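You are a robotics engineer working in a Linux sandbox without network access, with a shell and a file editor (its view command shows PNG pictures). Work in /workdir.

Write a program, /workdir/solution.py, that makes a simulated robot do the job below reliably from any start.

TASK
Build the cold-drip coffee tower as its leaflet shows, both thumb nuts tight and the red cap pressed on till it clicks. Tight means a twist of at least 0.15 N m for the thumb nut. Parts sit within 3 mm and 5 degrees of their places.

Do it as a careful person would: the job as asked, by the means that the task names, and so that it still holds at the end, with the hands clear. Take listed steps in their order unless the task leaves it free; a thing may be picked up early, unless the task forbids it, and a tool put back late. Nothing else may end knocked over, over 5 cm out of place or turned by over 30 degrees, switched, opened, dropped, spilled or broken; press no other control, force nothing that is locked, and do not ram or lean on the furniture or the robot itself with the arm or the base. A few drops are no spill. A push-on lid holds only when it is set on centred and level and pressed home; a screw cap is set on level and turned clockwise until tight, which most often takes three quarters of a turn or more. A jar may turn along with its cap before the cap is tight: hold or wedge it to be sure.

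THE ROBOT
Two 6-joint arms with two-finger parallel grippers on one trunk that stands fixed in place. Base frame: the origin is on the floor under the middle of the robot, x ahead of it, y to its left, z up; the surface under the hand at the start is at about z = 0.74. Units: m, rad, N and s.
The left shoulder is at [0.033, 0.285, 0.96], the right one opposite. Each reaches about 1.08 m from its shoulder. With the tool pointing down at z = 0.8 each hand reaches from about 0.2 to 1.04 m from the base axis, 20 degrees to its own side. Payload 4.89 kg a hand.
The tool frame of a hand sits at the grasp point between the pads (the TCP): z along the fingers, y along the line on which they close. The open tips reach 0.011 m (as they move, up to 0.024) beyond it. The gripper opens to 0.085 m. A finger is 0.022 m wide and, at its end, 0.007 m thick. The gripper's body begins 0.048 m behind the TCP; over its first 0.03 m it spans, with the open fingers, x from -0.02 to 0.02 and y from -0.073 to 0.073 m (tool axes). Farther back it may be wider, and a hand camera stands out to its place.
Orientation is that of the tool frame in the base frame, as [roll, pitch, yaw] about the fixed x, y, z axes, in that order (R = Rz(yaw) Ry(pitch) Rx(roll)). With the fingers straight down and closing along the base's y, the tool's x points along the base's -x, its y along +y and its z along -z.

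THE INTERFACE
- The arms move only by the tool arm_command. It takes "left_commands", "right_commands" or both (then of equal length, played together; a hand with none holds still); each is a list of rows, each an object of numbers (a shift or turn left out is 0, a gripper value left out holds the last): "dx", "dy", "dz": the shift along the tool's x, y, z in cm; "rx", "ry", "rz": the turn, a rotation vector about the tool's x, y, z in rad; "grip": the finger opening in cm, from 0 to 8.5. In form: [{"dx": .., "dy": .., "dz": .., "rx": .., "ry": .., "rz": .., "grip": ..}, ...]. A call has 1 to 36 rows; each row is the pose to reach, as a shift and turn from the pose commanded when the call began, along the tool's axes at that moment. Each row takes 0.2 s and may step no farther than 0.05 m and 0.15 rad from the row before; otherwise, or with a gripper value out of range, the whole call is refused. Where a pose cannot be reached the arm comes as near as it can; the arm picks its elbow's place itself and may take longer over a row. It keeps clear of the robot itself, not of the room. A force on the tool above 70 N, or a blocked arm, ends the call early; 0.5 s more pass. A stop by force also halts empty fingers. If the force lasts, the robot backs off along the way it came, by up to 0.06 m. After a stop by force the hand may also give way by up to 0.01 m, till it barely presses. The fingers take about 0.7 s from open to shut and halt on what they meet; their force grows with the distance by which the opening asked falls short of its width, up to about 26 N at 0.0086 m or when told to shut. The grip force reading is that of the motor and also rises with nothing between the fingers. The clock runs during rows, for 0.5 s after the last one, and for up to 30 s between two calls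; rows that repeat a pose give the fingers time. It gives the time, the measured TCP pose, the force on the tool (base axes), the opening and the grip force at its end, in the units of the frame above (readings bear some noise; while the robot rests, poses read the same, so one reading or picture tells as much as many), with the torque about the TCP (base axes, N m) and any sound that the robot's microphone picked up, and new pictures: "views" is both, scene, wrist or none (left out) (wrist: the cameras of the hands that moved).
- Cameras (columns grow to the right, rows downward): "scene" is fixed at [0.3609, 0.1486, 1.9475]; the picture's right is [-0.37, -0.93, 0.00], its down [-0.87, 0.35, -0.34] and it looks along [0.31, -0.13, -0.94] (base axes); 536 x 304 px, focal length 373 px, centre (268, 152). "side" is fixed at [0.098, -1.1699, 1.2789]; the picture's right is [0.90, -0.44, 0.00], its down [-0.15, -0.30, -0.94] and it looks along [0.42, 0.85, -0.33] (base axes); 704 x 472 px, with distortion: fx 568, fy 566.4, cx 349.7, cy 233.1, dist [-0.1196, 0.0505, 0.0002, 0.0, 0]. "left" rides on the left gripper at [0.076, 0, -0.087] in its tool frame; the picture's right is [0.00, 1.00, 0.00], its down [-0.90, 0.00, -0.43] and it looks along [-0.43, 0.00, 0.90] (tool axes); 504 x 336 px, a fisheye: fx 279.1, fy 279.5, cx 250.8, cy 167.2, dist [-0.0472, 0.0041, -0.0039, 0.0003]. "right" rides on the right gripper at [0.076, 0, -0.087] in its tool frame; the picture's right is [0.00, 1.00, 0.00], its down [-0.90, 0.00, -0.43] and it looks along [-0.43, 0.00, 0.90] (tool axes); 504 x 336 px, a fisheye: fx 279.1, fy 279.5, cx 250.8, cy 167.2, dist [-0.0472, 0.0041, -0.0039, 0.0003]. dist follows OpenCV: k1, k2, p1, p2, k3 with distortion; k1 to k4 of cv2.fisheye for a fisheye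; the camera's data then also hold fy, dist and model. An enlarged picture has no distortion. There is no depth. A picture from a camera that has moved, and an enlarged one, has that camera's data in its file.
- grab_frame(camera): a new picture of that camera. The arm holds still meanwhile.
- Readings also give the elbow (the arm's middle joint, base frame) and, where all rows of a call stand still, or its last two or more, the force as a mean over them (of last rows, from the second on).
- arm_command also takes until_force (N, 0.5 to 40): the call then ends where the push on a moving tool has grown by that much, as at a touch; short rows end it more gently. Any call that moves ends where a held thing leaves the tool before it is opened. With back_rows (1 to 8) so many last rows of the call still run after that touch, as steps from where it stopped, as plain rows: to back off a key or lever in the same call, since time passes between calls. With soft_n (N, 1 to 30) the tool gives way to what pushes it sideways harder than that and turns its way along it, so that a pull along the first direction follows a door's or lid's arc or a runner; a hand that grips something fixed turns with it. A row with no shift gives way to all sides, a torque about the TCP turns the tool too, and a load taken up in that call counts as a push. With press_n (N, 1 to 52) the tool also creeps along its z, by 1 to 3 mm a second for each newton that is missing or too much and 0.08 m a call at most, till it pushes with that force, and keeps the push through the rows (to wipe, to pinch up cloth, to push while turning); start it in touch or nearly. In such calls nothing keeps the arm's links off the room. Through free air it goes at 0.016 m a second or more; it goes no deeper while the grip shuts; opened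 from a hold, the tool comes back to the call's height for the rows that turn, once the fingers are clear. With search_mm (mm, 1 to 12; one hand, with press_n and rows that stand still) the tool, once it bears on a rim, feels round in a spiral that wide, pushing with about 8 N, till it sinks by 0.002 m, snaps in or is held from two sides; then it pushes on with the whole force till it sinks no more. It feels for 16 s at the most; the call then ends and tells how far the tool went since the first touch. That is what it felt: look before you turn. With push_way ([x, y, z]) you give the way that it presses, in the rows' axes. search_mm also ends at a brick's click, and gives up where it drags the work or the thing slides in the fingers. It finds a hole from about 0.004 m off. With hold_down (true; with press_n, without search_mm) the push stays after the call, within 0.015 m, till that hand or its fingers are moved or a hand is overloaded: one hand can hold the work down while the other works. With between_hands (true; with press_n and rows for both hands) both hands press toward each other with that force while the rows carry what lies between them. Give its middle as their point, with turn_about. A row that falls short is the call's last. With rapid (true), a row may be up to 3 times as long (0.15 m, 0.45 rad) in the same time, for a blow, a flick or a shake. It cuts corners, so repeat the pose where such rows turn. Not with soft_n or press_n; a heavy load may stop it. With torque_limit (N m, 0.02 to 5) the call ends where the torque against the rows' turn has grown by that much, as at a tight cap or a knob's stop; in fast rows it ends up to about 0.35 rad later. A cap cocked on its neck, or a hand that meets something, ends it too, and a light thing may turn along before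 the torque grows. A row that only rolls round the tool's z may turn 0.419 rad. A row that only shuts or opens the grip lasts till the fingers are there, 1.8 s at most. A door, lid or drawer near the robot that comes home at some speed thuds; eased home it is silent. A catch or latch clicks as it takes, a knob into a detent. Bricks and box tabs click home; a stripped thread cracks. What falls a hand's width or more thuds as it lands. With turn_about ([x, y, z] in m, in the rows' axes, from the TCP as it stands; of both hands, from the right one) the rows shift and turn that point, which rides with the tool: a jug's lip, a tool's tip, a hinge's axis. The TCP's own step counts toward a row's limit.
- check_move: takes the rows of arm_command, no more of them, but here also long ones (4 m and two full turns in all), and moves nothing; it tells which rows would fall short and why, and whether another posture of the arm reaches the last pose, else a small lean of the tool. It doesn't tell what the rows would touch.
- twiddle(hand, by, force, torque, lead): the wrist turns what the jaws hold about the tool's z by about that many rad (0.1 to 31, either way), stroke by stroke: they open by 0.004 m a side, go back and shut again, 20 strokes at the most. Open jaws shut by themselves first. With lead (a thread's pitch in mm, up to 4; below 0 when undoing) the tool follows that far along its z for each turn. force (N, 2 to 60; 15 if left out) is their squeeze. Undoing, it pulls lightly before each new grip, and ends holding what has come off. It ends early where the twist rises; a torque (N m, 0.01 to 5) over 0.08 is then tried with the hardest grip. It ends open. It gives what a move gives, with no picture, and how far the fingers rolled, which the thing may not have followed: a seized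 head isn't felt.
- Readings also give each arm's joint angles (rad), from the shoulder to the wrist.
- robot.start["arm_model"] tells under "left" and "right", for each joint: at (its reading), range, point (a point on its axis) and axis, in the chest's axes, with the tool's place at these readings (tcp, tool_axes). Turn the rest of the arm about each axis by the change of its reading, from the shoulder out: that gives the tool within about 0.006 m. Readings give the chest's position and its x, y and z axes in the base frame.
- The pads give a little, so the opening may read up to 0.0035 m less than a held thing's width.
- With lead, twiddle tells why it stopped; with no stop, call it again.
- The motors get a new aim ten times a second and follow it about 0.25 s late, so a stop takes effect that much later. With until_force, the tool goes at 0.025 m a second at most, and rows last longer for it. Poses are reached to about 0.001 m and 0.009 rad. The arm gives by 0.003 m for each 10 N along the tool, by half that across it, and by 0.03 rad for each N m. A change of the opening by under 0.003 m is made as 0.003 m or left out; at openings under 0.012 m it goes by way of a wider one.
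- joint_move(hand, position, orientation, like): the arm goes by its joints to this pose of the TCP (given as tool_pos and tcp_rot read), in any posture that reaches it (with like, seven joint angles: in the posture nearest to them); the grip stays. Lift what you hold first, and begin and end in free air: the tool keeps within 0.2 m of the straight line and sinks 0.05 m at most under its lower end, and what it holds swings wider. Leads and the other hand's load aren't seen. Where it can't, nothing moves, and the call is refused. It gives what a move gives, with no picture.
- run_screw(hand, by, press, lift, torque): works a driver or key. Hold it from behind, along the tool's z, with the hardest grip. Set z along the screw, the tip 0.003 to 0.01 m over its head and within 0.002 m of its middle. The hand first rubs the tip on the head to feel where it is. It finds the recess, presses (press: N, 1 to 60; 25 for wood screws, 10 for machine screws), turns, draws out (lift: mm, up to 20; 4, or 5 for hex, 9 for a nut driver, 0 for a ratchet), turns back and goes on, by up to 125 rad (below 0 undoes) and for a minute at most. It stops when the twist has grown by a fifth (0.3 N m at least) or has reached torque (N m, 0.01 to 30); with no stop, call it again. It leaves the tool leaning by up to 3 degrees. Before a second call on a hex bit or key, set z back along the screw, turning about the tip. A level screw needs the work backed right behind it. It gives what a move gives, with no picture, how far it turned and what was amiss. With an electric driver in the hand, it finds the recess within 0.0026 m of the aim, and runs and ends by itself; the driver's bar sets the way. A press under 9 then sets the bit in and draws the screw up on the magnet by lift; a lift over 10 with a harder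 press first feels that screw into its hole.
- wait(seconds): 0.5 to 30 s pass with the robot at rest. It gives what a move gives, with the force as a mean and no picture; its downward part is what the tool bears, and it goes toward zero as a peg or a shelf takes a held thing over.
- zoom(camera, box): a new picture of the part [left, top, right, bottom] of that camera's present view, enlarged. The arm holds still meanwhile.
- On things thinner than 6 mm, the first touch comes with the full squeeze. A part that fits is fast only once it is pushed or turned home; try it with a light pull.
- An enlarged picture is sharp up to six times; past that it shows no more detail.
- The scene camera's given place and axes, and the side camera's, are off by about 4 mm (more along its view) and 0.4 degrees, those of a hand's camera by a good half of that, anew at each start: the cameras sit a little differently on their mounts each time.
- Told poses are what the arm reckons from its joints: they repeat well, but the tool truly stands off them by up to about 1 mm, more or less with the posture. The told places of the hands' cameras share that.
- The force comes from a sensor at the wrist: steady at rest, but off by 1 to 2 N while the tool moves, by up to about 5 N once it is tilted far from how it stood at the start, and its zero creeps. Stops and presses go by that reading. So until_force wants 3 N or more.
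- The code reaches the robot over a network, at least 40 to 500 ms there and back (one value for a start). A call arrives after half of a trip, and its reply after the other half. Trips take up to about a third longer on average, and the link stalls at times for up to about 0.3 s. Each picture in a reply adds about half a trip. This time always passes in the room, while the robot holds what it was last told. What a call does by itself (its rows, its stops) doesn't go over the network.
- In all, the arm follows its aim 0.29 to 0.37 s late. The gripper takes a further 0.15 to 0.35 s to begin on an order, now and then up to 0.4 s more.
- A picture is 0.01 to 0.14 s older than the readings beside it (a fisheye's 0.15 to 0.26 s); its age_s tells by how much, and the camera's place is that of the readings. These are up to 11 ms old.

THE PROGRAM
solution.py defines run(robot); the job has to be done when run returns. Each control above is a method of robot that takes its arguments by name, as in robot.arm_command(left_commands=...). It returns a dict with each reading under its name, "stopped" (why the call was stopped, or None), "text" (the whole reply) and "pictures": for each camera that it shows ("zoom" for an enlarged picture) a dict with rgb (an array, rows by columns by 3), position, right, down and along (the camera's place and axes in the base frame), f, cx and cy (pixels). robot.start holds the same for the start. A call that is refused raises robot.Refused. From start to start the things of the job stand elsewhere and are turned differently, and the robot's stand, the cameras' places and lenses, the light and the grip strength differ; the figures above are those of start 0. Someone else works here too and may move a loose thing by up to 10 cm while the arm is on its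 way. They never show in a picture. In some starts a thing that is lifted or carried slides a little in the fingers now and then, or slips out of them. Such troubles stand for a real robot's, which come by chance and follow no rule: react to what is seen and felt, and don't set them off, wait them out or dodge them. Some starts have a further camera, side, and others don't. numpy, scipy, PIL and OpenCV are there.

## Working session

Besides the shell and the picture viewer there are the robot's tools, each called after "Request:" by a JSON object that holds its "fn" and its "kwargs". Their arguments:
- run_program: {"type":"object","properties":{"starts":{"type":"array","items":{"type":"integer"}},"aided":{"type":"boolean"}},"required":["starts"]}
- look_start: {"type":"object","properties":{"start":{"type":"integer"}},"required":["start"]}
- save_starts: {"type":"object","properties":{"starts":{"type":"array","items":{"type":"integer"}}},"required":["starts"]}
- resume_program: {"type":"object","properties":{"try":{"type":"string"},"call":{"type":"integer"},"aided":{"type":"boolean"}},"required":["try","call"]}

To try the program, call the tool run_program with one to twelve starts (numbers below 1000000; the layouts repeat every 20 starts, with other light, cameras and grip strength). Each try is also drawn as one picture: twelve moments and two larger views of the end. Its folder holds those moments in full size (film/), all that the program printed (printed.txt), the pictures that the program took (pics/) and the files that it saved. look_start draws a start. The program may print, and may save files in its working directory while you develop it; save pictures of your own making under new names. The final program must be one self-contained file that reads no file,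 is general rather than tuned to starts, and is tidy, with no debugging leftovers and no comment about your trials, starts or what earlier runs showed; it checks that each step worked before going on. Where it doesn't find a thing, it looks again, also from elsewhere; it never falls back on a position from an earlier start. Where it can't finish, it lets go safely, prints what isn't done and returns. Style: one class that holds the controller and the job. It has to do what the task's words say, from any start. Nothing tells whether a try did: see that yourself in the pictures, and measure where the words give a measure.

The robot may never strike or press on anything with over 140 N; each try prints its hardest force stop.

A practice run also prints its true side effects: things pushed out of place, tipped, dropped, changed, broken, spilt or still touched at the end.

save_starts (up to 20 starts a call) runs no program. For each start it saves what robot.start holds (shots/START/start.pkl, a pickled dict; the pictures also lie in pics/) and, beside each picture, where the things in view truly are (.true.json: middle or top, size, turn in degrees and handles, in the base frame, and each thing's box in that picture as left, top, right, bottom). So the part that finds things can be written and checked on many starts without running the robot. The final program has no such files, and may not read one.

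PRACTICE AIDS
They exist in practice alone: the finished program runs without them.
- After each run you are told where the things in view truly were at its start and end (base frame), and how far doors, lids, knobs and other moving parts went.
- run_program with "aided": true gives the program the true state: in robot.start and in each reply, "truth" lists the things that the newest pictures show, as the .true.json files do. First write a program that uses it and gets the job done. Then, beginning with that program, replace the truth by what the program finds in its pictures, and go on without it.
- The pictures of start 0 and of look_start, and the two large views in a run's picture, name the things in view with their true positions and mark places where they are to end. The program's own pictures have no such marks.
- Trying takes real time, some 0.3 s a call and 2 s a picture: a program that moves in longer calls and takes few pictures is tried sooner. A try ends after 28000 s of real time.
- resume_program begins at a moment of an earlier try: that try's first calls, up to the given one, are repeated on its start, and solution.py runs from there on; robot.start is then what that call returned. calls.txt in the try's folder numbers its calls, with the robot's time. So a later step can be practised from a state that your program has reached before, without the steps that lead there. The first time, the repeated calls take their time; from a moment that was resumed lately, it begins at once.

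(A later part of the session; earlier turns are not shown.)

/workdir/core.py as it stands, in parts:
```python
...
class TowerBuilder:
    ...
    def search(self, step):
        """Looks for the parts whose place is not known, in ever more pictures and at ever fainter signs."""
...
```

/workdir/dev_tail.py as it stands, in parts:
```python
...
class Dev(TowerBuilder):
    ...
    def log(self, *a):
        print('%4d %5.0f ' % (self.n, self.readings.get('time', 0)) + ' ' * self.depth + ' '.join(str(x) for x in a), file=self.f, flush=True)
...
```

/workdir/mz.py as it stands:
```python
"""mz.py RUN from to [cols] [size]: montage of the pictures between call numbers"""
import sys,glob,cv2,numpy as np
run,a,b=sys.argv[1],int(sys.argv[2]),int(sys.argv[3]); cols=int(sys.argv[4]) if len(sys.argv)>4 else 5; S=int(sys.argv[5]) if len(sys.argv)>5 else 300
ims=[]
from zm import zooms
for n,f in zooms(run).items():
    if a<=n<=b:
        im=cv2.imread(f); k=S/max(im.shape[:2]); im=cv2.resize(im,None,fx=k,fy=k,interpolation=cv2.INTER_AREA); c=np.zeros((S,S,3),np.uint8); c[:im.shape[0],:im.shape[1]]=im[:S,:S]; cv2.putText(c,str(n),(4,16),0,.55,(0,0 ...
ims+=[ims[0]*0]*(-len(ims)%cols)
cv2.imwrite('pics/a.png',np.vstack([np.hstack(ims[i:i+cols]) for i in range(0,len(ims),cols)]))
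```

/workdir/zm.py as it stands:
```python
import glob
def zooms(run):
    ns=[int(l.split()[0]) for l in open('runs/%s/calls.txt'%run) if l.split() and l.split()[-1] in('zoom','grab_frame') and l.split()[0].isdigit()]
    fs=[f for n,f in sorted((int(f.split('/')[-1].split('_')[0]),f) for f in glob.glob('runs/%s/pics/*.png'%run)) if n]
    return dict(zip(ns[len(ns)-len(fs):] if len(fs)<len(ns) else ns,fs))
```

```bash
cd /workdir && cat ov.py; awk '$1>=438 && $1<=445' runs/029_start71/log.txt | cut -c1-260; python mz.py 029_start71 437 468 4 360
```

```text
"""ov.py RUN n1 n2 ... : montage of overlays -> pics/a.png"""
import sys,glob
from PIL import Image,ImageDraw
fs=[f for n in sys.argv[2:] for f in sorted(glob.glob('runs/%s/ov_%04d_*.jpg'%(sys.argv[1],int(n))))]
c=min(len(fs),3); W=480; im=Image.new('RGB',(c*W,W*((len(fs)+c-1)//c)))
for i,f in enumerate(fs):
    t=Image.open(f); t.thumbnail((W,W)); ImageDraw.Draw(t).text((3,3),f.split('/')[-1],fill=(255,255,0)); im.paste(t,(i%c*W,i//c*W))
im.save('pics/a.png')
 439   781  CALL arm_command {'until_force': 4.5} stopped= None (577.4 -297.3 795.5 t179.9) F [ 1.5  0.4 -0.1] T [-0.06, 0.23, -0.01] w 39.2 
 440   781  fit nut [440] q0.78 [0.7 0.1 0.2|-0.0 0.0 0.0] (579.1 -297.3 744.9 t0.1) err [-18.9 -62.3   1. ]
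 440   781  fit nut [437, 440] q0.56 [-1.4 0.1 1.7|0.4 1.3 -0.0] (577.6 -297.2 746.6 t1.4) err [-20.2 -62.2   2.7]
 442   784  CALL arm_command {'until_force': 4.5} stopped= None (578.7 -297.6 780.8 t178.6) F [ 1.3 -0.1 -0.3] T [0.0, 0.2, -0.01] w 39.2 
 443   784  fit nut [443] q0.78 [1.5 -0.3 -1.8|-0.6 -1.0 0.1] (579.1 -297.4 744.8 t0.4) err [-18.8 -62.4   0.9]
 443   784  fit nut [437, 440, 443] q0.65 [-0.0 0.1 0.0|-0.0 -0.0 0.1] (579.1 -297.4 744.8 t0.4) err [-18.9 -62.4   0.9]
 444   786   CALL arm_command {} stopped= stopped in row 1 (right hand): the force on the tool passed its limit at 70 N (the readings are from after the stop) (578.9 -297.4 783.1 t178.6) F [2.  0.2 0.3] T [-0.09, 0.25, 0.0] w 0.0 
 444   786  grip -> 0.0 asked 0.0 force 22.8 
 445   788  grip -> 38.9 asked 39.0 force 0.1 
 445   788 TROUBLE the fingers did not close on it ['fetch', 'pick']
 445   788 === STEP 12 nut 1
```

View /workdir/pics/a.png

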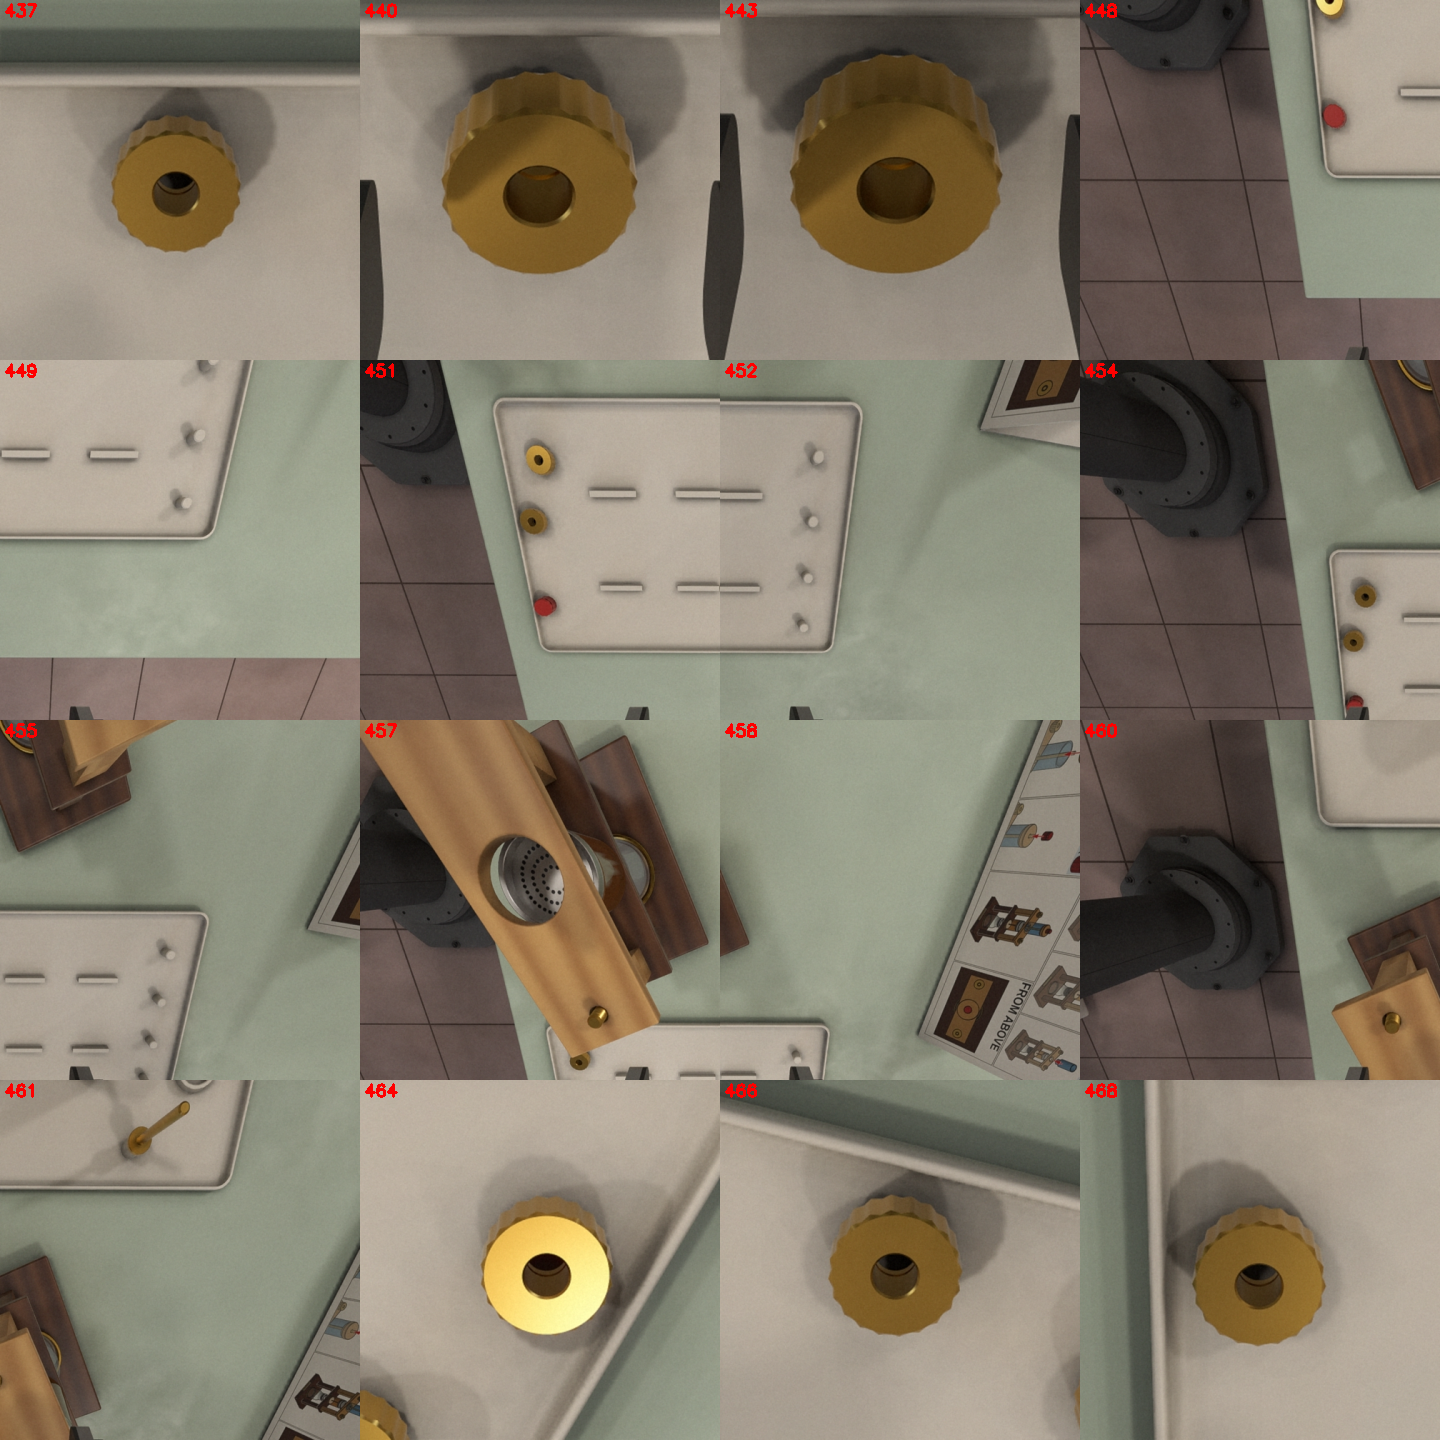

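```bash
cd /workdir && cat > t39.py <<'E'
import re,glob,numpy as np,collections
S=collections.defaultdict(list)
for f in glob.glob('runs/02[69]_*/log.txt'):
    L=[l for l in open(f) if ' fit ' in l]
    for a,b in zip(L,L[1:]):
        ma=re.search(r'fit (.*) \[(\d+)\] q(\S+) .* t(\S+)\) err \[(.*)\]',a); mb=re.search(r'fit (.*) \[(.*, )(\d+)\] q(\S+) .* t(\S+)\) err \[(.*)\]',b)
        if ma and mb and ma[2]==mb[3]:
            ea=np.array(ma[5].split(),float); eb=np.array(mb[6].split(),float)
            if abs(ea).max()<8: S[ma[1],mb[2].count(',')+1].append([*ea,*eb,float(ma[3]),float(mb[4]),float(ma[4]),float(mb[5])])
np.set_printoptions(precision=2,suppress=True,linewidth=200)
for k,v in sorted(S.items()):
    v=np.array(v); print('%-12s %d n%2d'%(*k,len(v)),'single mean',v[:,:3].mean(0),'sd',v[:,:3].std(0),'max z %.1f'%v[:,2].max(),'| multi mean',v[:,3:6].mean(0),'sd',v[:,3:6].std(0),'max z %.1f'%v[:,5].max(),'q %.2f %.2f'%tuple(v[:,6:8].mean(0)),'tilt %.1f %.1f'%tuple(np.percentile(v[:,8:10],80,axis=0)))
E
python t39.py
```

```text
amber glass  2 n16 single mean [ 0.29 -0.04  0.07] sd [0.52 0.64 0.28] max z 0.7 | multi mean [ 0.4  -0.02  0.03] sd [0.6  0.64 0.21] max z 0.5 q 0.99 0.87 tilt 0.2 0.3
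amber glass  3 n16 single mean [ 0.29 -0.06  0.23] sd [0.45 0.68 0.18] max z 0.6 | multi mean [ 0.34 -0.03  0.16] sd [0.55 0.68 0.17] max z 0.5 q 0.98 0.85 tilt 0.3 0.3
blue glass   2 n16 single mean [ 0.46 -0.09  0.14] sd [0.51 0.69 0.28] max z 0.6 | multi mean [ 0.58 -0.03  0.16] sd [0.54 0.66 0.24] max z 0.7 q 0.99 0.91 tilt 0.3 0.3
blue glass   3 n16 single mean [ 0.51 -0.05  0.2 ] sd [0.46 0.62 0.26] max z 0.7 | multi mean [ 0.54 -0.04  0.17] sd [0.53 0.65 0.26] max z 0.7 q 0.98 0.89 tilt 0.2 0.3
carafe       2 n19 single mean [ 0.99  0.03 -0.37] sd [0.49 0.59 0.22] max z 0.1 | multi mean [ 1.01  0.08 -0.45] sd [0.5  0.61 0.18] max z 0.0 q 0.89 0.81 tilt 0.3 0.3
carafe       3 n19 single mean [ 0.98  0.02 -0.32] sd [0.47 0.57 0.25] max z 0.3 | multi mean [ 0.98  0.04 -0.37] sd [0.49 0.59 0.25] max z 0.3 q 0.91 0.82 tilt 0.3 0.3
collar       2 n16 single mean [ 0.82 -0.03  0.25] sd [0.79 0.61 0.23] max z 0.7 | multi mean [ 0.8  -0.04  0.29] sd [0.78 0.58 0.36] max z 0.9 q 0.93 0.76 tilt 0.3 0.3
collar       3 n16 single mean [0.84 0.02 0.31] sd [0.76 0.55 0.24] max z 0.8 | multi mean [ 0.77 -0.01  0.34] sd [0.78 0.52 0.34] max z 1.0 q 0.95 0.77 tilt 0.2 0.3
dark shelf   2 n21 single mean [ 0.59 -0.01 -0.14] sd [0.86 1.07 0.42] max z 0.6 | multi mean [ 0.67 -0.06 -0.07] sd [0.85 1.02 0.47] max z 1.1 q 0.95 0.94 tilt 0.8 1.0
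dark shelf   3 n21 single mean [ 0.51 -0.01 -0.13] sd [0.87 1.   0.4 ] max z 0.6 | multi mean [ 0.62 -0.04 -0.1 ] sd [0.85 1.   0.42] max z 0.8 q 0.94 0.94 tilt 1.0 0.9
filter       2 n16 single mean [ 0.61 -0.12  0.3 ] sd [0.5  0.72 0.22] max z 0.7 | multi mean [ 0.59 -0.12  0.31] sd [0.55 0.71 0.42] max z 1.3 q 0.94 0.75 tilt 0.2 0.3
filter       3 n16 single mean [ 0.55 -0.12  0.29] sd [0.48 0.69 0.23] max z 0.8 | multi mean [ 0.58 -0.15  0.28] sd [0.53 0.73 0.3 ] max z 0.9 q 0.92 0.76 tilt 0.2 0.2
lid          2 n18 single mean [ 0.5  -0.09  0.17] sd [0.55 0.53 0.27] max z 0.6 | multi mean [ 0.44 -0.08  0.22] sd [0.65 0.56 0.39] max z 0.9 q 0.92 0.80 tilt 0.3 0.4
lid          3 n18 single mean [ 0.51 -0.15  0.22] sd [0.53 0.51 0.24] max z 0.6 | multi mean [ 0.48 -0.11  0.22] sd [0.57 0.55 0.3 ] max z 0.7 q 0.92 0.81 tilt 0.3 0.4
lower post   2 n32 single mean [0.62 0.14 0.17] sd [0.81 0.92 0.36] max z 0.8 | multi mean [0.69 0.14 0.02] sd [0.81 0.87 0.52] max z 0.9 q 0.99 0.87 tilt 0.2 0.2
lower post   3 n32 single mean [0.56 0.15 0.19] sd [0.83 0.85 0.34] max z 0.9 | multi mean [0.62 0.15 0.17] sd [0.79 0.86 0.34] max z 0.7 q 0.97 0.86 tilt 0.2 0.2
nut          2 n27 single mean [0.41 0.01 0.73] sd [0.84 0.68 0.31] max z 1.3 | multi mean [0.71 0.11 0.46] sd [0.8 0.7 0.7] max z 1.7 q 0.76 0.70 tilt 0.5 1.0
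nut          3 n26 single mean [0.5  0.1  0.62] sd [1.02 0.67 0.33] max z 1.3 | multi mean [0.63 0.12 0.49] sd [0.89 0.7  0.53] max z 1.4 q 0.75 0.64 tilt 0.5 0.6
pale shelf   2 n16 single mean [ 0.44  0.25 -0.09] sd [0.83 0.8  0.28] max z 0.3 | multi mean [ 0.51  0.18 -0.13] sd [0.79 0.77 0.31] max z 0.3 q 0.98 0.97 tilt 0.3 0.3
pale shelf   3 n16 single mean [ 0.45  0.25 -0.09] sd [0.84 0.76 0.34] max z 0.5 | multi mean [ 0.48  0.22 -0.11] sd [0.8  0.76 0.3 ] max z 0.4 q 0.97 0.96 tilt 0.3 0.4
spreader     2 n16 single mean [ 0.59  0.13 -0.31] sd [0.6  0.51 0.46] max z 0.5 | multi mean [ 0.53  0.11 -0.24] sd [0.74 0.66 0.71] max z 1.0 q 0.74 0.68 tilt 2.9 3.0
spreader     3 n16 single mean [ 0.48 -0.04  0.09] sd [0.56 0.52 0.37] max z 0.7 | multi mean [ 0.52  0.04 -0.07] sd [0.68 0.57 0.5 ] max z 0.7 q 0.77 0.66 tilt 2.9 3.0
upper post   2 n34 single mean [ 0.59 -0.01  0.33] sd [0.83 0.8  0.42] max z 1.2 | multi mean [ 0.62 -0.02  0.27] sd [0.86 0.82 0.54] max z 1.1 q 0.94 0.82 tilt 0.3 0.3
upper post   3 n34 single mean [ 0.7  -0.04  0.24] sd [0.87 0.71 0.44] max z 1.2 | multi mean [ 0.61 -0.08  0.31] sd [0.85 0.74 0.43] max z 1.1 q 0.95 0.81 tilt 0.5 0.3
valve        2 n17 single mean [ 0.45 -0.18  0.34] sd [0.53 0.62 0.53] max z 1.4 | multi mean [ 0.44 -0.14  0.25] sd [0.61 0.61 0.52] max z 1.0 q 0.91 0.84 tilt 0.3 0.3
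valve        3 n18 single mean [ 0.5  -0.06  0.21] sd [0.62 0.55 0.51] max z 1.0 | multi mean [ 0.59 -0.11  0.11] sd [0.6  0.57 0.51] max z 0.8 q 0.90 0.81 tilt 0.3 0.3
```

```bash
cd /workdir && wc -l core.py && sed -n 1,420p core.py
```

```text
1635 core.py
"""Builds the cold-drip coffee tower of the leaflet, guided by the two hand cameras.

Every part is known by its shape. Its pose comes from laying that shape's edges on enlarged
pictures; grasps and paths are planned on a height map of all things found. Poses are 4 x 4
matrices in the robot's base frame, in metres; shapes are drawn in millimetres.
"""
from collections import Counter
from functools import lru_cache
from itertools import product
from types import SimpleNamespace as Record

import cv2
import numpy as np
from scipy import fft, ndimage, optimize
from scipy.spatial.transform import Rotation

MM = 1e-3
TABLE = 0.74
SIDES = {'left': 1, 'right': -1}
CAMERA = np.array([[0, -0.9026, -0.4305, 0.0755], [1, 0, 0, 0],
                   [0, -0.4305, 0.9026, -0.0877], [0, 0, 0, 1]])
DOWN = np.diag([-1.0, 1, -1, 1])
NEVER = 300
CELL, CELLS, CORNER = 0.002, (384, 720), np.array([0.34, -0.68])


def lathed(*profile, x=0, solid=True, smooth=False):
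    """A round piece about the upright through x, from (radius, height) pairs; a smooth one has no creases."""
    return Record(round=True, x=x, stretch=0, solid=solid, smooth=smooth, profile=np.array(profile, float))


def hole(*profile, x=0):
    return lathed(*profile, x=x, solid=False)


def squared(*profile, x=0, stretch=0, solid=True):
    """A square piece or hole from (half width, height) pairs, drawn out along x by stretch."""
    return Record(round=False, x=x, stretch=stretch, solid=solid, smooth=False, profile=np.array(profile, float))


# A piece with one pair only is a line on the surface.
SHAPES = {
    'tray': [squared((133, 0), (133, 12), stretch=30), squared((129.5, 12), stretch=30)],
    'peg': [lathed((6, 0), (6, 21))],
    'base': [squared((61.5, 8), (61.5, 21.6), stretch=42.5), lathed((37.5, 22), (37.5, 26)), hole((35, 22), (35, 26)),
             *[squared((5.9, 22), (5.9, 43), (4.8, 46), x=x) for x in (74, -74)]],
    'pale shelf': [squared((28.9, 0), (28.9, 12), stretch=63), hole((20.2, 0), (20.2, 12)),
                   *[hole((4.85, 0), (4.85, 12), x=x) for x in (74, -74)]],
    'dark shelf': [squared((28.9, 0), (28.9, 12), stretch=63), hole((17.2, 0), (17.2, 12)),
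                   *[squared((6.8, 0), (6.8, 12), x=x, solid=False) for x in (74, -74)]],
    'blue glass': [lathed((19.5, 0), (19.5, 22.8), (28, 22.8), (28, 102)), hole((25, 26), (25, 102))],
    'amber glass': [lathed((16.5, 0), (16.5, 23.2), (28, 23.2), (28, 88)), hole((25, 26), (25, 88))],
    'lid': [lathed((24.4, 0), (24.4, 8.1), (29, 8.1), (29, 16.8), (27.8, 18)), hole((4.95, 0), (4.95, 18))],
    'collar': [lathed((20.4, 0), (20.4, 8), (24, 8), (25.1, 8.9), (25.1, 17.9), (24.1, 19)),
               hole((9, 0), (9, 14.9), (13, 19))],
    'spreader': [lathed((24.4, 0), (24.4, 6.6), (27.9, 6.6), (27.9, 20)), hole((25.2, 10.2), (25.2, 20)),
                 hole((20.5, 0), (20.5, 7)), *[lathed((ring + side, 10.2)) for ring in (7, 13, 19) for side in (-0.87, 0.87)]],
    'lower post': [squared((11.95, 0), (11.95, 107.9), (6, 107.9), (6, 139.6), (4.5, 142))],
    'upper post': [squared((11.95, 0), (11.95, 100)), lathed((4, 100), (4, 121.6), (3, 123))],
    'cap': [lathed((10.4, 0), (10.4, 13.5), (10.75, 15.4), (9.55, 17.2)), hole((4.5, 0), (4.5, 10))],
    'valve': [lathed((2.9, 0), (5.3, 1.9), (5.3, 28.4), (10.9, 28.4), (10.9, 33), (4, 33), (4, 128.7), (2.8, 130))],
    'nut': [lathed((8.6, 0), (8.95, 0.55), (8.95, 3.9), (12.2, 3.9), (12.7, 4.95), (12.7, 15.2), (12.2, 16.15)),
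            hole((5.15, 0), (4.35, 0.8), (4.4, 15.6), (4.75, 16.15))],
    'filter': [lathed((22.6, 0), (24, 1.4), (24, 4.2), (22.6, 5.8), (2.5, 5.8), (2.5, 45.2), (6.5, 45.2),
                      (6.5, 56.4), (5, 58))],
    'carafe': [lathed((33.1, 0), (33.1, 46), (24.1, 64.3), (24.1, 80), smooth=True), lathed((21.1, 80))],
}

# Logarithms of red over green, blue over green and brightness, each against the trays'.
COLOURS = {
    'pale shelf': (0.15, -0.22, -0.07), 'dark shelf': (0.12, -0.02, -0.48),
    'blue glass': (-0.17, 0.2, -0.35), 'amber glass': (0.23, -0.14, -0.56),
    'lid': (0.19, -0.25, -0.22), 'collar': (-0.03, 0.07, -0.85), 'spreader': (-0.01, 0.02, -0.15),
    'lower post': (0.09, -0.04, -0.64), 'upper post': (0.13, -0.2, -0.35),
    'cap': (0.62, 0.05, -0.4), 'valve': (0.13, -0.34, -0.4), 'nut': (0.11, -0.43, -0.36),
    'filter': (-0.01, 0.02, 0.06), 'carafe': (-0.05, 0.02, -0.1),
}

# The width between the fingers, and the heights of the fingertips, the preferred one first.
GRIPS = {
    'pale shelf': (58, 2, 5), 'dark shelf': (58, 2, 5), 'blue glass': (56, 77), 'amber glass': (56, 63),
    'lid': (58, 9.5), 'collar': (50, 9.5), 'spreader': (56, 9.5), 'lower post': (24, 86),
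    'upper post': (24, 78), 'cap': (21.5, 5, 9.5), 'valve': (8, 112), 'nut': (25, 5, 9.5),
    'filter': (13, 47), 'carafe': (48, 66.5),
}

# For a thing that has fallen over: its tilt in degrees, and the width and the ends of its handle.
FALLEN = {
    'blue glass': (90, 56, 35, 95), 'amber glass': (90, 56, 35, 82), 'lid': (80, 58, 8, 17),
    'collar': (80, 50, 9, 18), 'spreader': (80, 56, 7, 20), 'lower post': (90, 24, 25, 100),
    'upper post': (90, 24, 25, 95), 'cap': (90, 21.5, 0, 16), 'valve': (94, 8, 38, 128),
    'nut': (90, 25, 4, 15), 'filter': (108, 5, 9, 41), 'carafe': (90, 66, 5, 45),
}

# The parts that stand on pegs in the trays.
ON_PEGS = ('lower post', 'upper post', 'valve')

# How far above its seat a part rests before it is screwed or pressed home.
LEAD_INS = {'nut': 0.0065, 'cap': 0.011}

# The leaflet: the part, the hand, its place along the base, its foot's height, the steps it sits on.
STEPS = [Record(number=number, kind=kind, hand=hand, x=x * MM, z=z * MM, on=on)
         for number, (kind, hand, x, z, *on) in enumerate([
    ('base', None, 0, 0), ('carafe', 'left', 0, 22, 0), ('collar', 'left', 0, 94, 1),
    ('lower post', 'right', 74, 22, 0), ('lower post', 'right', -74, 22, 0),
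    ('dark shelf', 'right', 0, 130, 3, 4), ('amber glass', 'left', 0, 120, 5),
    ('filter', 'left', 0, 146, 6), ('spreader', 'left', 0, 201, 6),
    ('upper post', 'right', 74, 142, 3), ('upper post', 'right', -74, 142, 4),
    ('pale shelf', 'right', 0, 242, 9, 10), ('nut', 'right', 74, 254, 9), ('nut', 'right', -74, 254, 10),
    ('blue glass', 'left', 0, 232, 11), ('valve', 'left', 0, 230, 14), ('lid', 'left', 0, 326, 14, 15),
    ('cap', 'right', 0, 348, 15)])]


def shift(x=0.0, y=0.0, z=0.0):
    pose = np.eye(4)
    pose[:3, 3] = x, y, z
    return pose


def turn(x=0.0, y=0.0, z=0.0):
    pose = np.eye(4)
    pose[:3, :3] = Rotation.from_rotvec([x, y, z]).as_matrix()
    return pose


def nudged(pose, change):
    """The pose shifted by change[:3] and turned about its origin by change[3:], in base axes."""
    moved = turn(*change[3:]) @ pose
    moved[:3, 3] = pose[:3, 3] + change[:3]
    return moved


def difference(pose, origin):
    """The change that nudges origin to pose."""
    spin = Rotation.from_matrix(pose[:3, :3] @ origin[:3, :3].T).as_rotvec()
    return np.r_[pose[:3, 3] - origin[:3, 3], spin]


def carried(pose, points):
    """Points of a pose's own frame in the outer one; pose may be a stack of poses."""
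    return points @ np.swapaxes(pose[..., :3, :3], -1, -2) + pose[..., None, :3, 3]


def hand_pose(point, heading, lean=0.0):
    """A tool that points down at point, camera behind, its fingers leaning toward heading."""
    return shift(*point) @ turn(z=heading) @ turn(y=-lean) @ DOWN


def fingertip(opening):
    """How far the fingertips reach beyond the tool point at this opening."""
    return np.sqrt(0.0572 ** 2 - (opening / 2 - 0.005) ** 2) - 0.0321


def hand_boxes(opening):
    """Low and high corners of the boxes that make up a hand, in the tool frame."""
    half, end = opening / 2 / MM, fingertip(opening) / MM
    finger = np.array([[(-11, half, end - 38), (11, half + 7, end)],
                       [(-8, half + 7, end - 38), (8, half + 14, end - 6)],
                       [(-14, half, end - 60), (14, half + 31, end - 40)]])
    body = [[(-20, -72, -95), (20, 72, -48)], [(-53, -38, -190), (38, 38, -88)],
            [(38, -15, -130), (97, 15, -88)], [(-60, -60, -300), (60, 60, -190)]]
    return np.sort(np.vstack([finger, finger * [1, -1, 1], body]), axis=1) * MM


@lru_cache
def hand_points(opening):
    """Points all over a hand's surface, in the tool frame."""
    points = []
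    for low, high in hand_boxes(opening):
        step = np.clip(np.max(high - low) / 12, 0.003, 0.008)
        axes = [np.linspace(a, b, int((b - a) / step) + 2) for a, b in zip(low, high)]
        grid = np.stack(np.meshgrid(*axes), -1).reshape(-1, 3)
        points.append(grid[((grid == low) | (grid == high)).any(1)])
    return np.vstack(points)


def stroke(start, end, step):
    """Points along a straight edge, each with the edge's direction."""
    span = np.subtract(end, start)
    count = int(np.linalg.norm(span) / step) + 1
    points = start + (np.arange(count)[:, None] + 0.5) / count * span
    return np.c_[points, np.tile(span / (np.linalg.norm(span) + 1e-9), (count, 1))]


def corners(piece, radius, z):
    return [(piece.x + a * (radius + piece.stretch), b * radius, z)
            for a, b in ((1, 1), (-1, 1), (-1, -1), (1, -1))]


def girdle(piece, radius, z, step):
    """Points round a piece at one height, each with the edge's direction."""
    if not piece.round:
        ends = corners(piece, radius, z)
        return np.vstack([stroke(ends[i - 1], ends[i], step) for i in range(4)])
    angle = np.linspace(0, 2 * np.pi, max(12, int(2 * np.pi * radius / step)), endpoint=False)
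    cos, sin = np.cos(angle), np.sin(angle)
    return np.c_[piece.x + radius * cos, radius * sin, 0 * cos + z, -sin, cos, 0 * cos]


@lru_cache
def surface(kind, step):
    """Points all over a kind of thing, step millimetres apart, in metres."""
    rings = []
    for piece in SHAPES[kind]:
        line = np.vstack([(0, piece.profile[0, 1]), piece.profile, (0, piece.profile[-1, 1])])
        for start, end in zip(line, line[1:]):
            for radius, z in np.linspace(start, end, int(np.hypot(*(end - start)) / step) + 2):
                rings.append(girdle(piece, radius, z, step)[:, :3])
    return np.vstack(rings) * MM


def middle_of(thing):
    return carried(thing.pose, surface(thing.kind, 5)).mean(0)


def is_among(thing, others):
    """Tells whether one of the others is of the thing's kind and lies as it does."""
    return any(other.kind == thing.kind and abs(other.pose[:3, 3] - thing.pose[:3, 3]).max() < 0.006
               and other.pose[:3, 2] @ thing.pose[:3, 2] > 0.98 for other in others)


def cells_of(points):
    """Where points lie in the maps of the table."""
    cells = np.clip(np.rint((points[..., :2] - CORNER) / CELL), 0, np.subtract(CELLS, 1)).astype(int)
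    return cells[..., 0], cells[..., 1]


def widened(heights, cells):
    return cv2.dilate(heights, cv2.getStructuringElement(cv2.MORPH_ELLIPSE, (2 * cells + 1,) * 2))


def headroom(heights, poses, points):
    """How far the points stay above a map of heights, for each pose that carries them."""
    points = carried(poses, points)
    return (points[..., 2] - heights[cells_of(points)]).min(-1)


def spins(kind):
    """The turns about its upright that leave a kind of thing looking the same."""
    piece = SHAPES[kind][0]
    count = 24 if piece.round else 2 if piece.stretch else 4
    return np.array([turn(z=2 * np.pi * i / count) for i in range(count)])


def grips(kind):
    """The ways to hold a kind of thing: cost, tool pose in its frame, width and opening."""
    width, *tips = np.array(GRIPS[kind]) * MM
    leans = [0] if kind in ('filter', 'nut') else [0, -0.25, 0.25, -0.5, 0.5, -0.75]
    offsets = [0, 0.02, -0.02, 0.04, -0.04, 0.055, -0.055] if 'shelf' in kind else [0]
    holds = [(4 * abs(lean) + 2 * lean + 60 * abs(x), width, x, 0, lean) for lean, x in product(leans, offsets)]
    if 'shelf' in kind:
        # With no room on one side, a finger goes into the middle hole.
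        inner = np.sqrt(SHAPES[kind][1].profile[0, 0] ** 2 - 11 ** 2) * MM
        holds += [(7, width / 2 - inner, 0, side * (width / 2 + inner) / 2, 0) for side in (1, -1)]
    return [Record(cost=cost + rank + 2 * (gap < 0.01), width=width, opening=width + gap,
                   pose=hand_pose([x, y, tip + 0.011 * abs(lean)], 0, lean) @ shift(z=-fingertip(width)))
            for cost, width, x, y, lean in holds for rank, tip in enumerate(tips) for gap in (0.014, 0.008)]


@lru_cache
def side_grips(kind):
    """Like grips, for a thing that lies on its side or on its head."""
    if kind not in FALLEN:
        return []
    width, low, high = np.array(FALLEN[kind][1:]) * MM
    handle = np.outer(np.arange(low, high, MM), [0, 0, 1])
    boxes = hand_boxes(width + 0.004) + np.outer([-2, 2], [MM, 0, MM])
    places, found = np.linspace(low - 0.008, high + 0.008, 7 + int((high - low) / 0.015)), []
    for lean, place, depth in product((0.3, 0.5, 0.65, 0.8, 0.95, 1.25, 1.57, 1.9, 2.2, 2.35, 2.5, 2.8, np.pi),
                                      places, np.arange(-7, 15, 3) * MM):
        pose = hand_pose([0, 0, place], 0, lean) @ shift(z=depth - fingertip(width))
        points = carried(np.linalg.inv(pose), surface(kind, 3))[:, None]
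        x, _, z = carried(np.linalg.inv(pose), handle).T
        held = handle[(abs(x) < 0.01) & (z < fingertip(width) - MM), 2]
        if len(held) >= 6 and not ((points > boxes[:, 0]) & (points < boxes[:, 1])).all(2).any():
            cost = 0.25 * max(18 - len(held), 0) + 40 * abs(held.mean() - handle[:, 2].mean()) - 60 * depth + 1
            found += [Record(cost=cost + 2 * (gap < 0.01) + 0.3 * (roll == 0), pose=pose @ turn(z=roll),
                             width=width, opening=width + gap) for gap in (0.014, 0.008) for roll in (0, np.pi)]
    return found


def tilts(kind):
    """The tilts at which a kind of thing can rest: upright, on its side, on its head."""
    if kind not in FALLEN:
        return [0.0]
    tilt, width, *_ = FALLEN[kind]
    return [0.0, np.radians(tilt), np.pi][:3 if SHAPES[kind][0].round and width > 20 else 2]


def settled(kind, pose, level):
    """The pose, raised or lowered till the thing's lowest point is at this level."""
    return shift(z=level - carried(pose, surface(kind, 5))[:, 2].min()) @ pose


def rests(kind, tilt, level):
    """A kind of thing at rest over the origin, in all the headings that show it differently."""
    piece, points = SHAPES[kind][0], carried(turn(y=tilt), surface(kind, 5))
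    pose = settled(kind, shift(x=-(points[:, 0].min() + points[:, 0].max()) / 2) @ turn(y=tilt), level)
    step = np.clip(0.008 / np.ptp(points[:, :2], axis=0).max(), 0.035, 0.14)
    period = 2 * np.pi if 0 < tilt < np.pi else step if piece.round else 2 * np.pi / len(spins(kind))
    return [turn(z=heading) @ pose for heading in np.arange(0, period, step)]


def attitudes(kind):
    """A kind of thing with its middle over the origin and its foot on the table, however it may have landed."""
    points = surface(kind, 5)
    step = np.clip(0.012 / np.ptp(points, axis=0).max(), 0.09, 0.25)
    if kind in FALLEN:
        turns = [turn(z=heading) @ turn(y=tilt) for tilt in np.linspace(0, np.pi, 2 * int(np.pi / 2 / step) + 3)
                 for heading in np.linspace(0, 2 * np.pi, int(2 * np.pi * np.sin(tilt) / step) + 1, endpoint=False)]
    else:
        turns = [turn(z=heading) @ turn(roll, pitch) for heading in np.arange(0, np.pi, step)
                 for roll in (-0.5, -0.25, 0, 0.25, 0.5) for pitch in (-0.2, -0.1, 0, 0.1, 0.2)]
    return [settled(kind, turned @ shift(*-points.mean(0)), TABLE) for turned in turns]


def rocked(kind, pose, along, across):
    """The resting pose tipped about its middle, along and across its heading."""
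    points, sideways = carried(pose, surface(kind, 5)), pose[:3, 1]
    middle = shift(*points.mean(0))
    tipped = middle @ turn(*along * sideways + across * np.cross(sideways, [0, 0, 1])) @ np.linalg.inv(middle)
    return settled(kind, tipped @ pose, points[:, 2].min())


def spans(boxes, eye, points):
    """Where the lines from the eye (0) to the points (1) enter and leave each box."""
    crossings = (boxes - eye) / (points - eye + 1e-12)[:, None, None]
    return crossings.min(2).max(2), crossings.max(2).min(2)


def hides(shape, points, eye):
    """Which points lie behind the shape for this eye; all in its own frame, in millimetres."""
    half, top = shape[0].profile[:, 0].max(), max(piece.profile[-1, 1] for piece in shape)
    box = np.array([[-half - shape[0].stretch, -half, 0], [half + shape[0].stretch, half, top]])
    entry, leave = spans(box[None], eye, points)
    entry, leave = np.maximum(entry, 0), np.minimum(leave, 1)
    marks = leave + (entry - leave) * np.r_[0.004, 0.01, 0.02, np.linspace(0.035, 0.98, 34)]
    x, y, z = np.moveaxis(eye + (points - eye)[:, None] * marks[..., None], 2, 0)
    filled = np.zeros(x.shape, bool)
    for piece in shape:
        radii, heights = piece.profile.T
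        if len(radii) > 1:
            skin = 0.12 if piece.solid else -0.12
            along = abs(x - piece.x) - piece.stretch
            out = np.hypot(along, y) if piece.round else np.maximum(along, abs(y))
            wall = np.interp(z, heights + 1e-6 * np.arange(len(radii)), radii)
            filled[(out < wall - skin) & (z > heights[0] + skin) & (z < heights[-1] - skin)] = piece.solid
    return (filled & (entry < leave)).any(1)


def outline(shape, eye, step):
    """The edges that this eye sees of a shape: points in metres, and their directions."""
    edges = []
    for piece in shape:
        sides = np.diff(piece.profile, axis=0)
        for number, (radius, z) in enumerate(piece.profile):
            ring = girdle(piece, radius, z, step)
            if piece.smooth and 0 < number < len(sides):
                outward, climbs = sides[number - 1:number + 1].T
                facing = np.outer(ring[:, :2] @ eye[:2] / radius - radius, climbs) > (eye[2] - z) * outward
                ring = ring[facing[:, 0] != facing[:, 1]]
            edges.append(ring)
        for (r0, z0), (r1, z1) in zip(piece.profile, piece.profile[1:]):
            if z1 - z0 < 3.5 or not piece.solid:
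                continue
            if not piece.round:
                edges += [stroke(a, b, step)
                          for a, b in zip(corners(piece, r0, z0), corners(piece, r1, z1))]
                continue
            away = np.hypot(eye[0] - piece.x, eye[1]) + 1e-6
            cosine = (r0 + (r1 - r0) * (eye[2] - z0) / (z1 - z0)) / away
            for side in (1, -1) if abs(cosine) < 1 else ():
                angle = np.arctan2(eye[1], eye[0] - piece.x) + side * np.arccos(cosine)
                cos, sin = np.cos(angle), np.sin(angle)
                edges.append(stroke((piece.x + r0 * cos, r0 * sin, z0),
                                    (piece.x + r1 * cos, r1 * sin, z1), step))
    edges = np.vstack(edges)
    edges = edges[~hides(shape, edges[:, :3], eye)]
    return edges[:, :3] * MM, edges[:, 3:]


@lru_cache(2000)
def far_outline(kind, *direction):
    """The outline of a kind of thing for an eye some way off in this direction of its own frame."""
    middle = surface(kind, 5).mean(0) / MM
    return outline(SHAPES[kind], middle + 350 * np.array(direction) / np.linalg.norm(direction) + 0.1, 1.5)


def cast(eye, points, level):
    """Where the lines from the eye through the points meet a level."""
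    rays = points - eye
    return eye[:2] + rays[:, :2] / np.minimum(rays[:, 2:], -1e-6) * (level - eye[2])


def raised(layer, image, level, corner=CORNER, cells=CELLS):
    """An image of a chart's layer as a map of the table, for things at this level."""
    grow = (layer.eye[2] - TABLE) / (layer.eye[2] - level)
    start = (layer.eye[:2] + (corner - layer.eye[:2]) * grow - layer.corner) / MM
    mapping = np.array([[grow * CELL / MM, 0, start[1]], [0, grow * CELL / MM, start[0]]])
    return cv2.warpAffine(image, mapping, cells[::-1], flags=cv2.WARP_INVERSE_MAP | cv2.INTER_LINEAR)


def peaks(scores, apart, count):
    """The highest cells of a map that lie some way apart."""
    scores, cells = scores.astype(np.float32), []
    for _ in range(count):
        cells.append(np.array(np.unravel_index(scores.argmax(), scores.shape)))
        cv2.circle(scores, cells[-1][::-1].tolist(), apart, -1, -1)
    return cells


def likeness(kind, colours):
    """How much colours are like that of a kind of thing, from 0 to 1."""
    spread = np.maximum([0.06, 0.06, 0.2], np.abs(COLOURS[kind]) / 5)
    misfit = (((colours - COLOURS[kind]) / spread) ** 2).sum(-1)
    return (1 + misfit / (20 if 'glass' in kind else 8)) ** -2


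def best_slide(motion, strengths, reach):
    """The level shift within reach that lays most edge points on edges of the pictures."""
```

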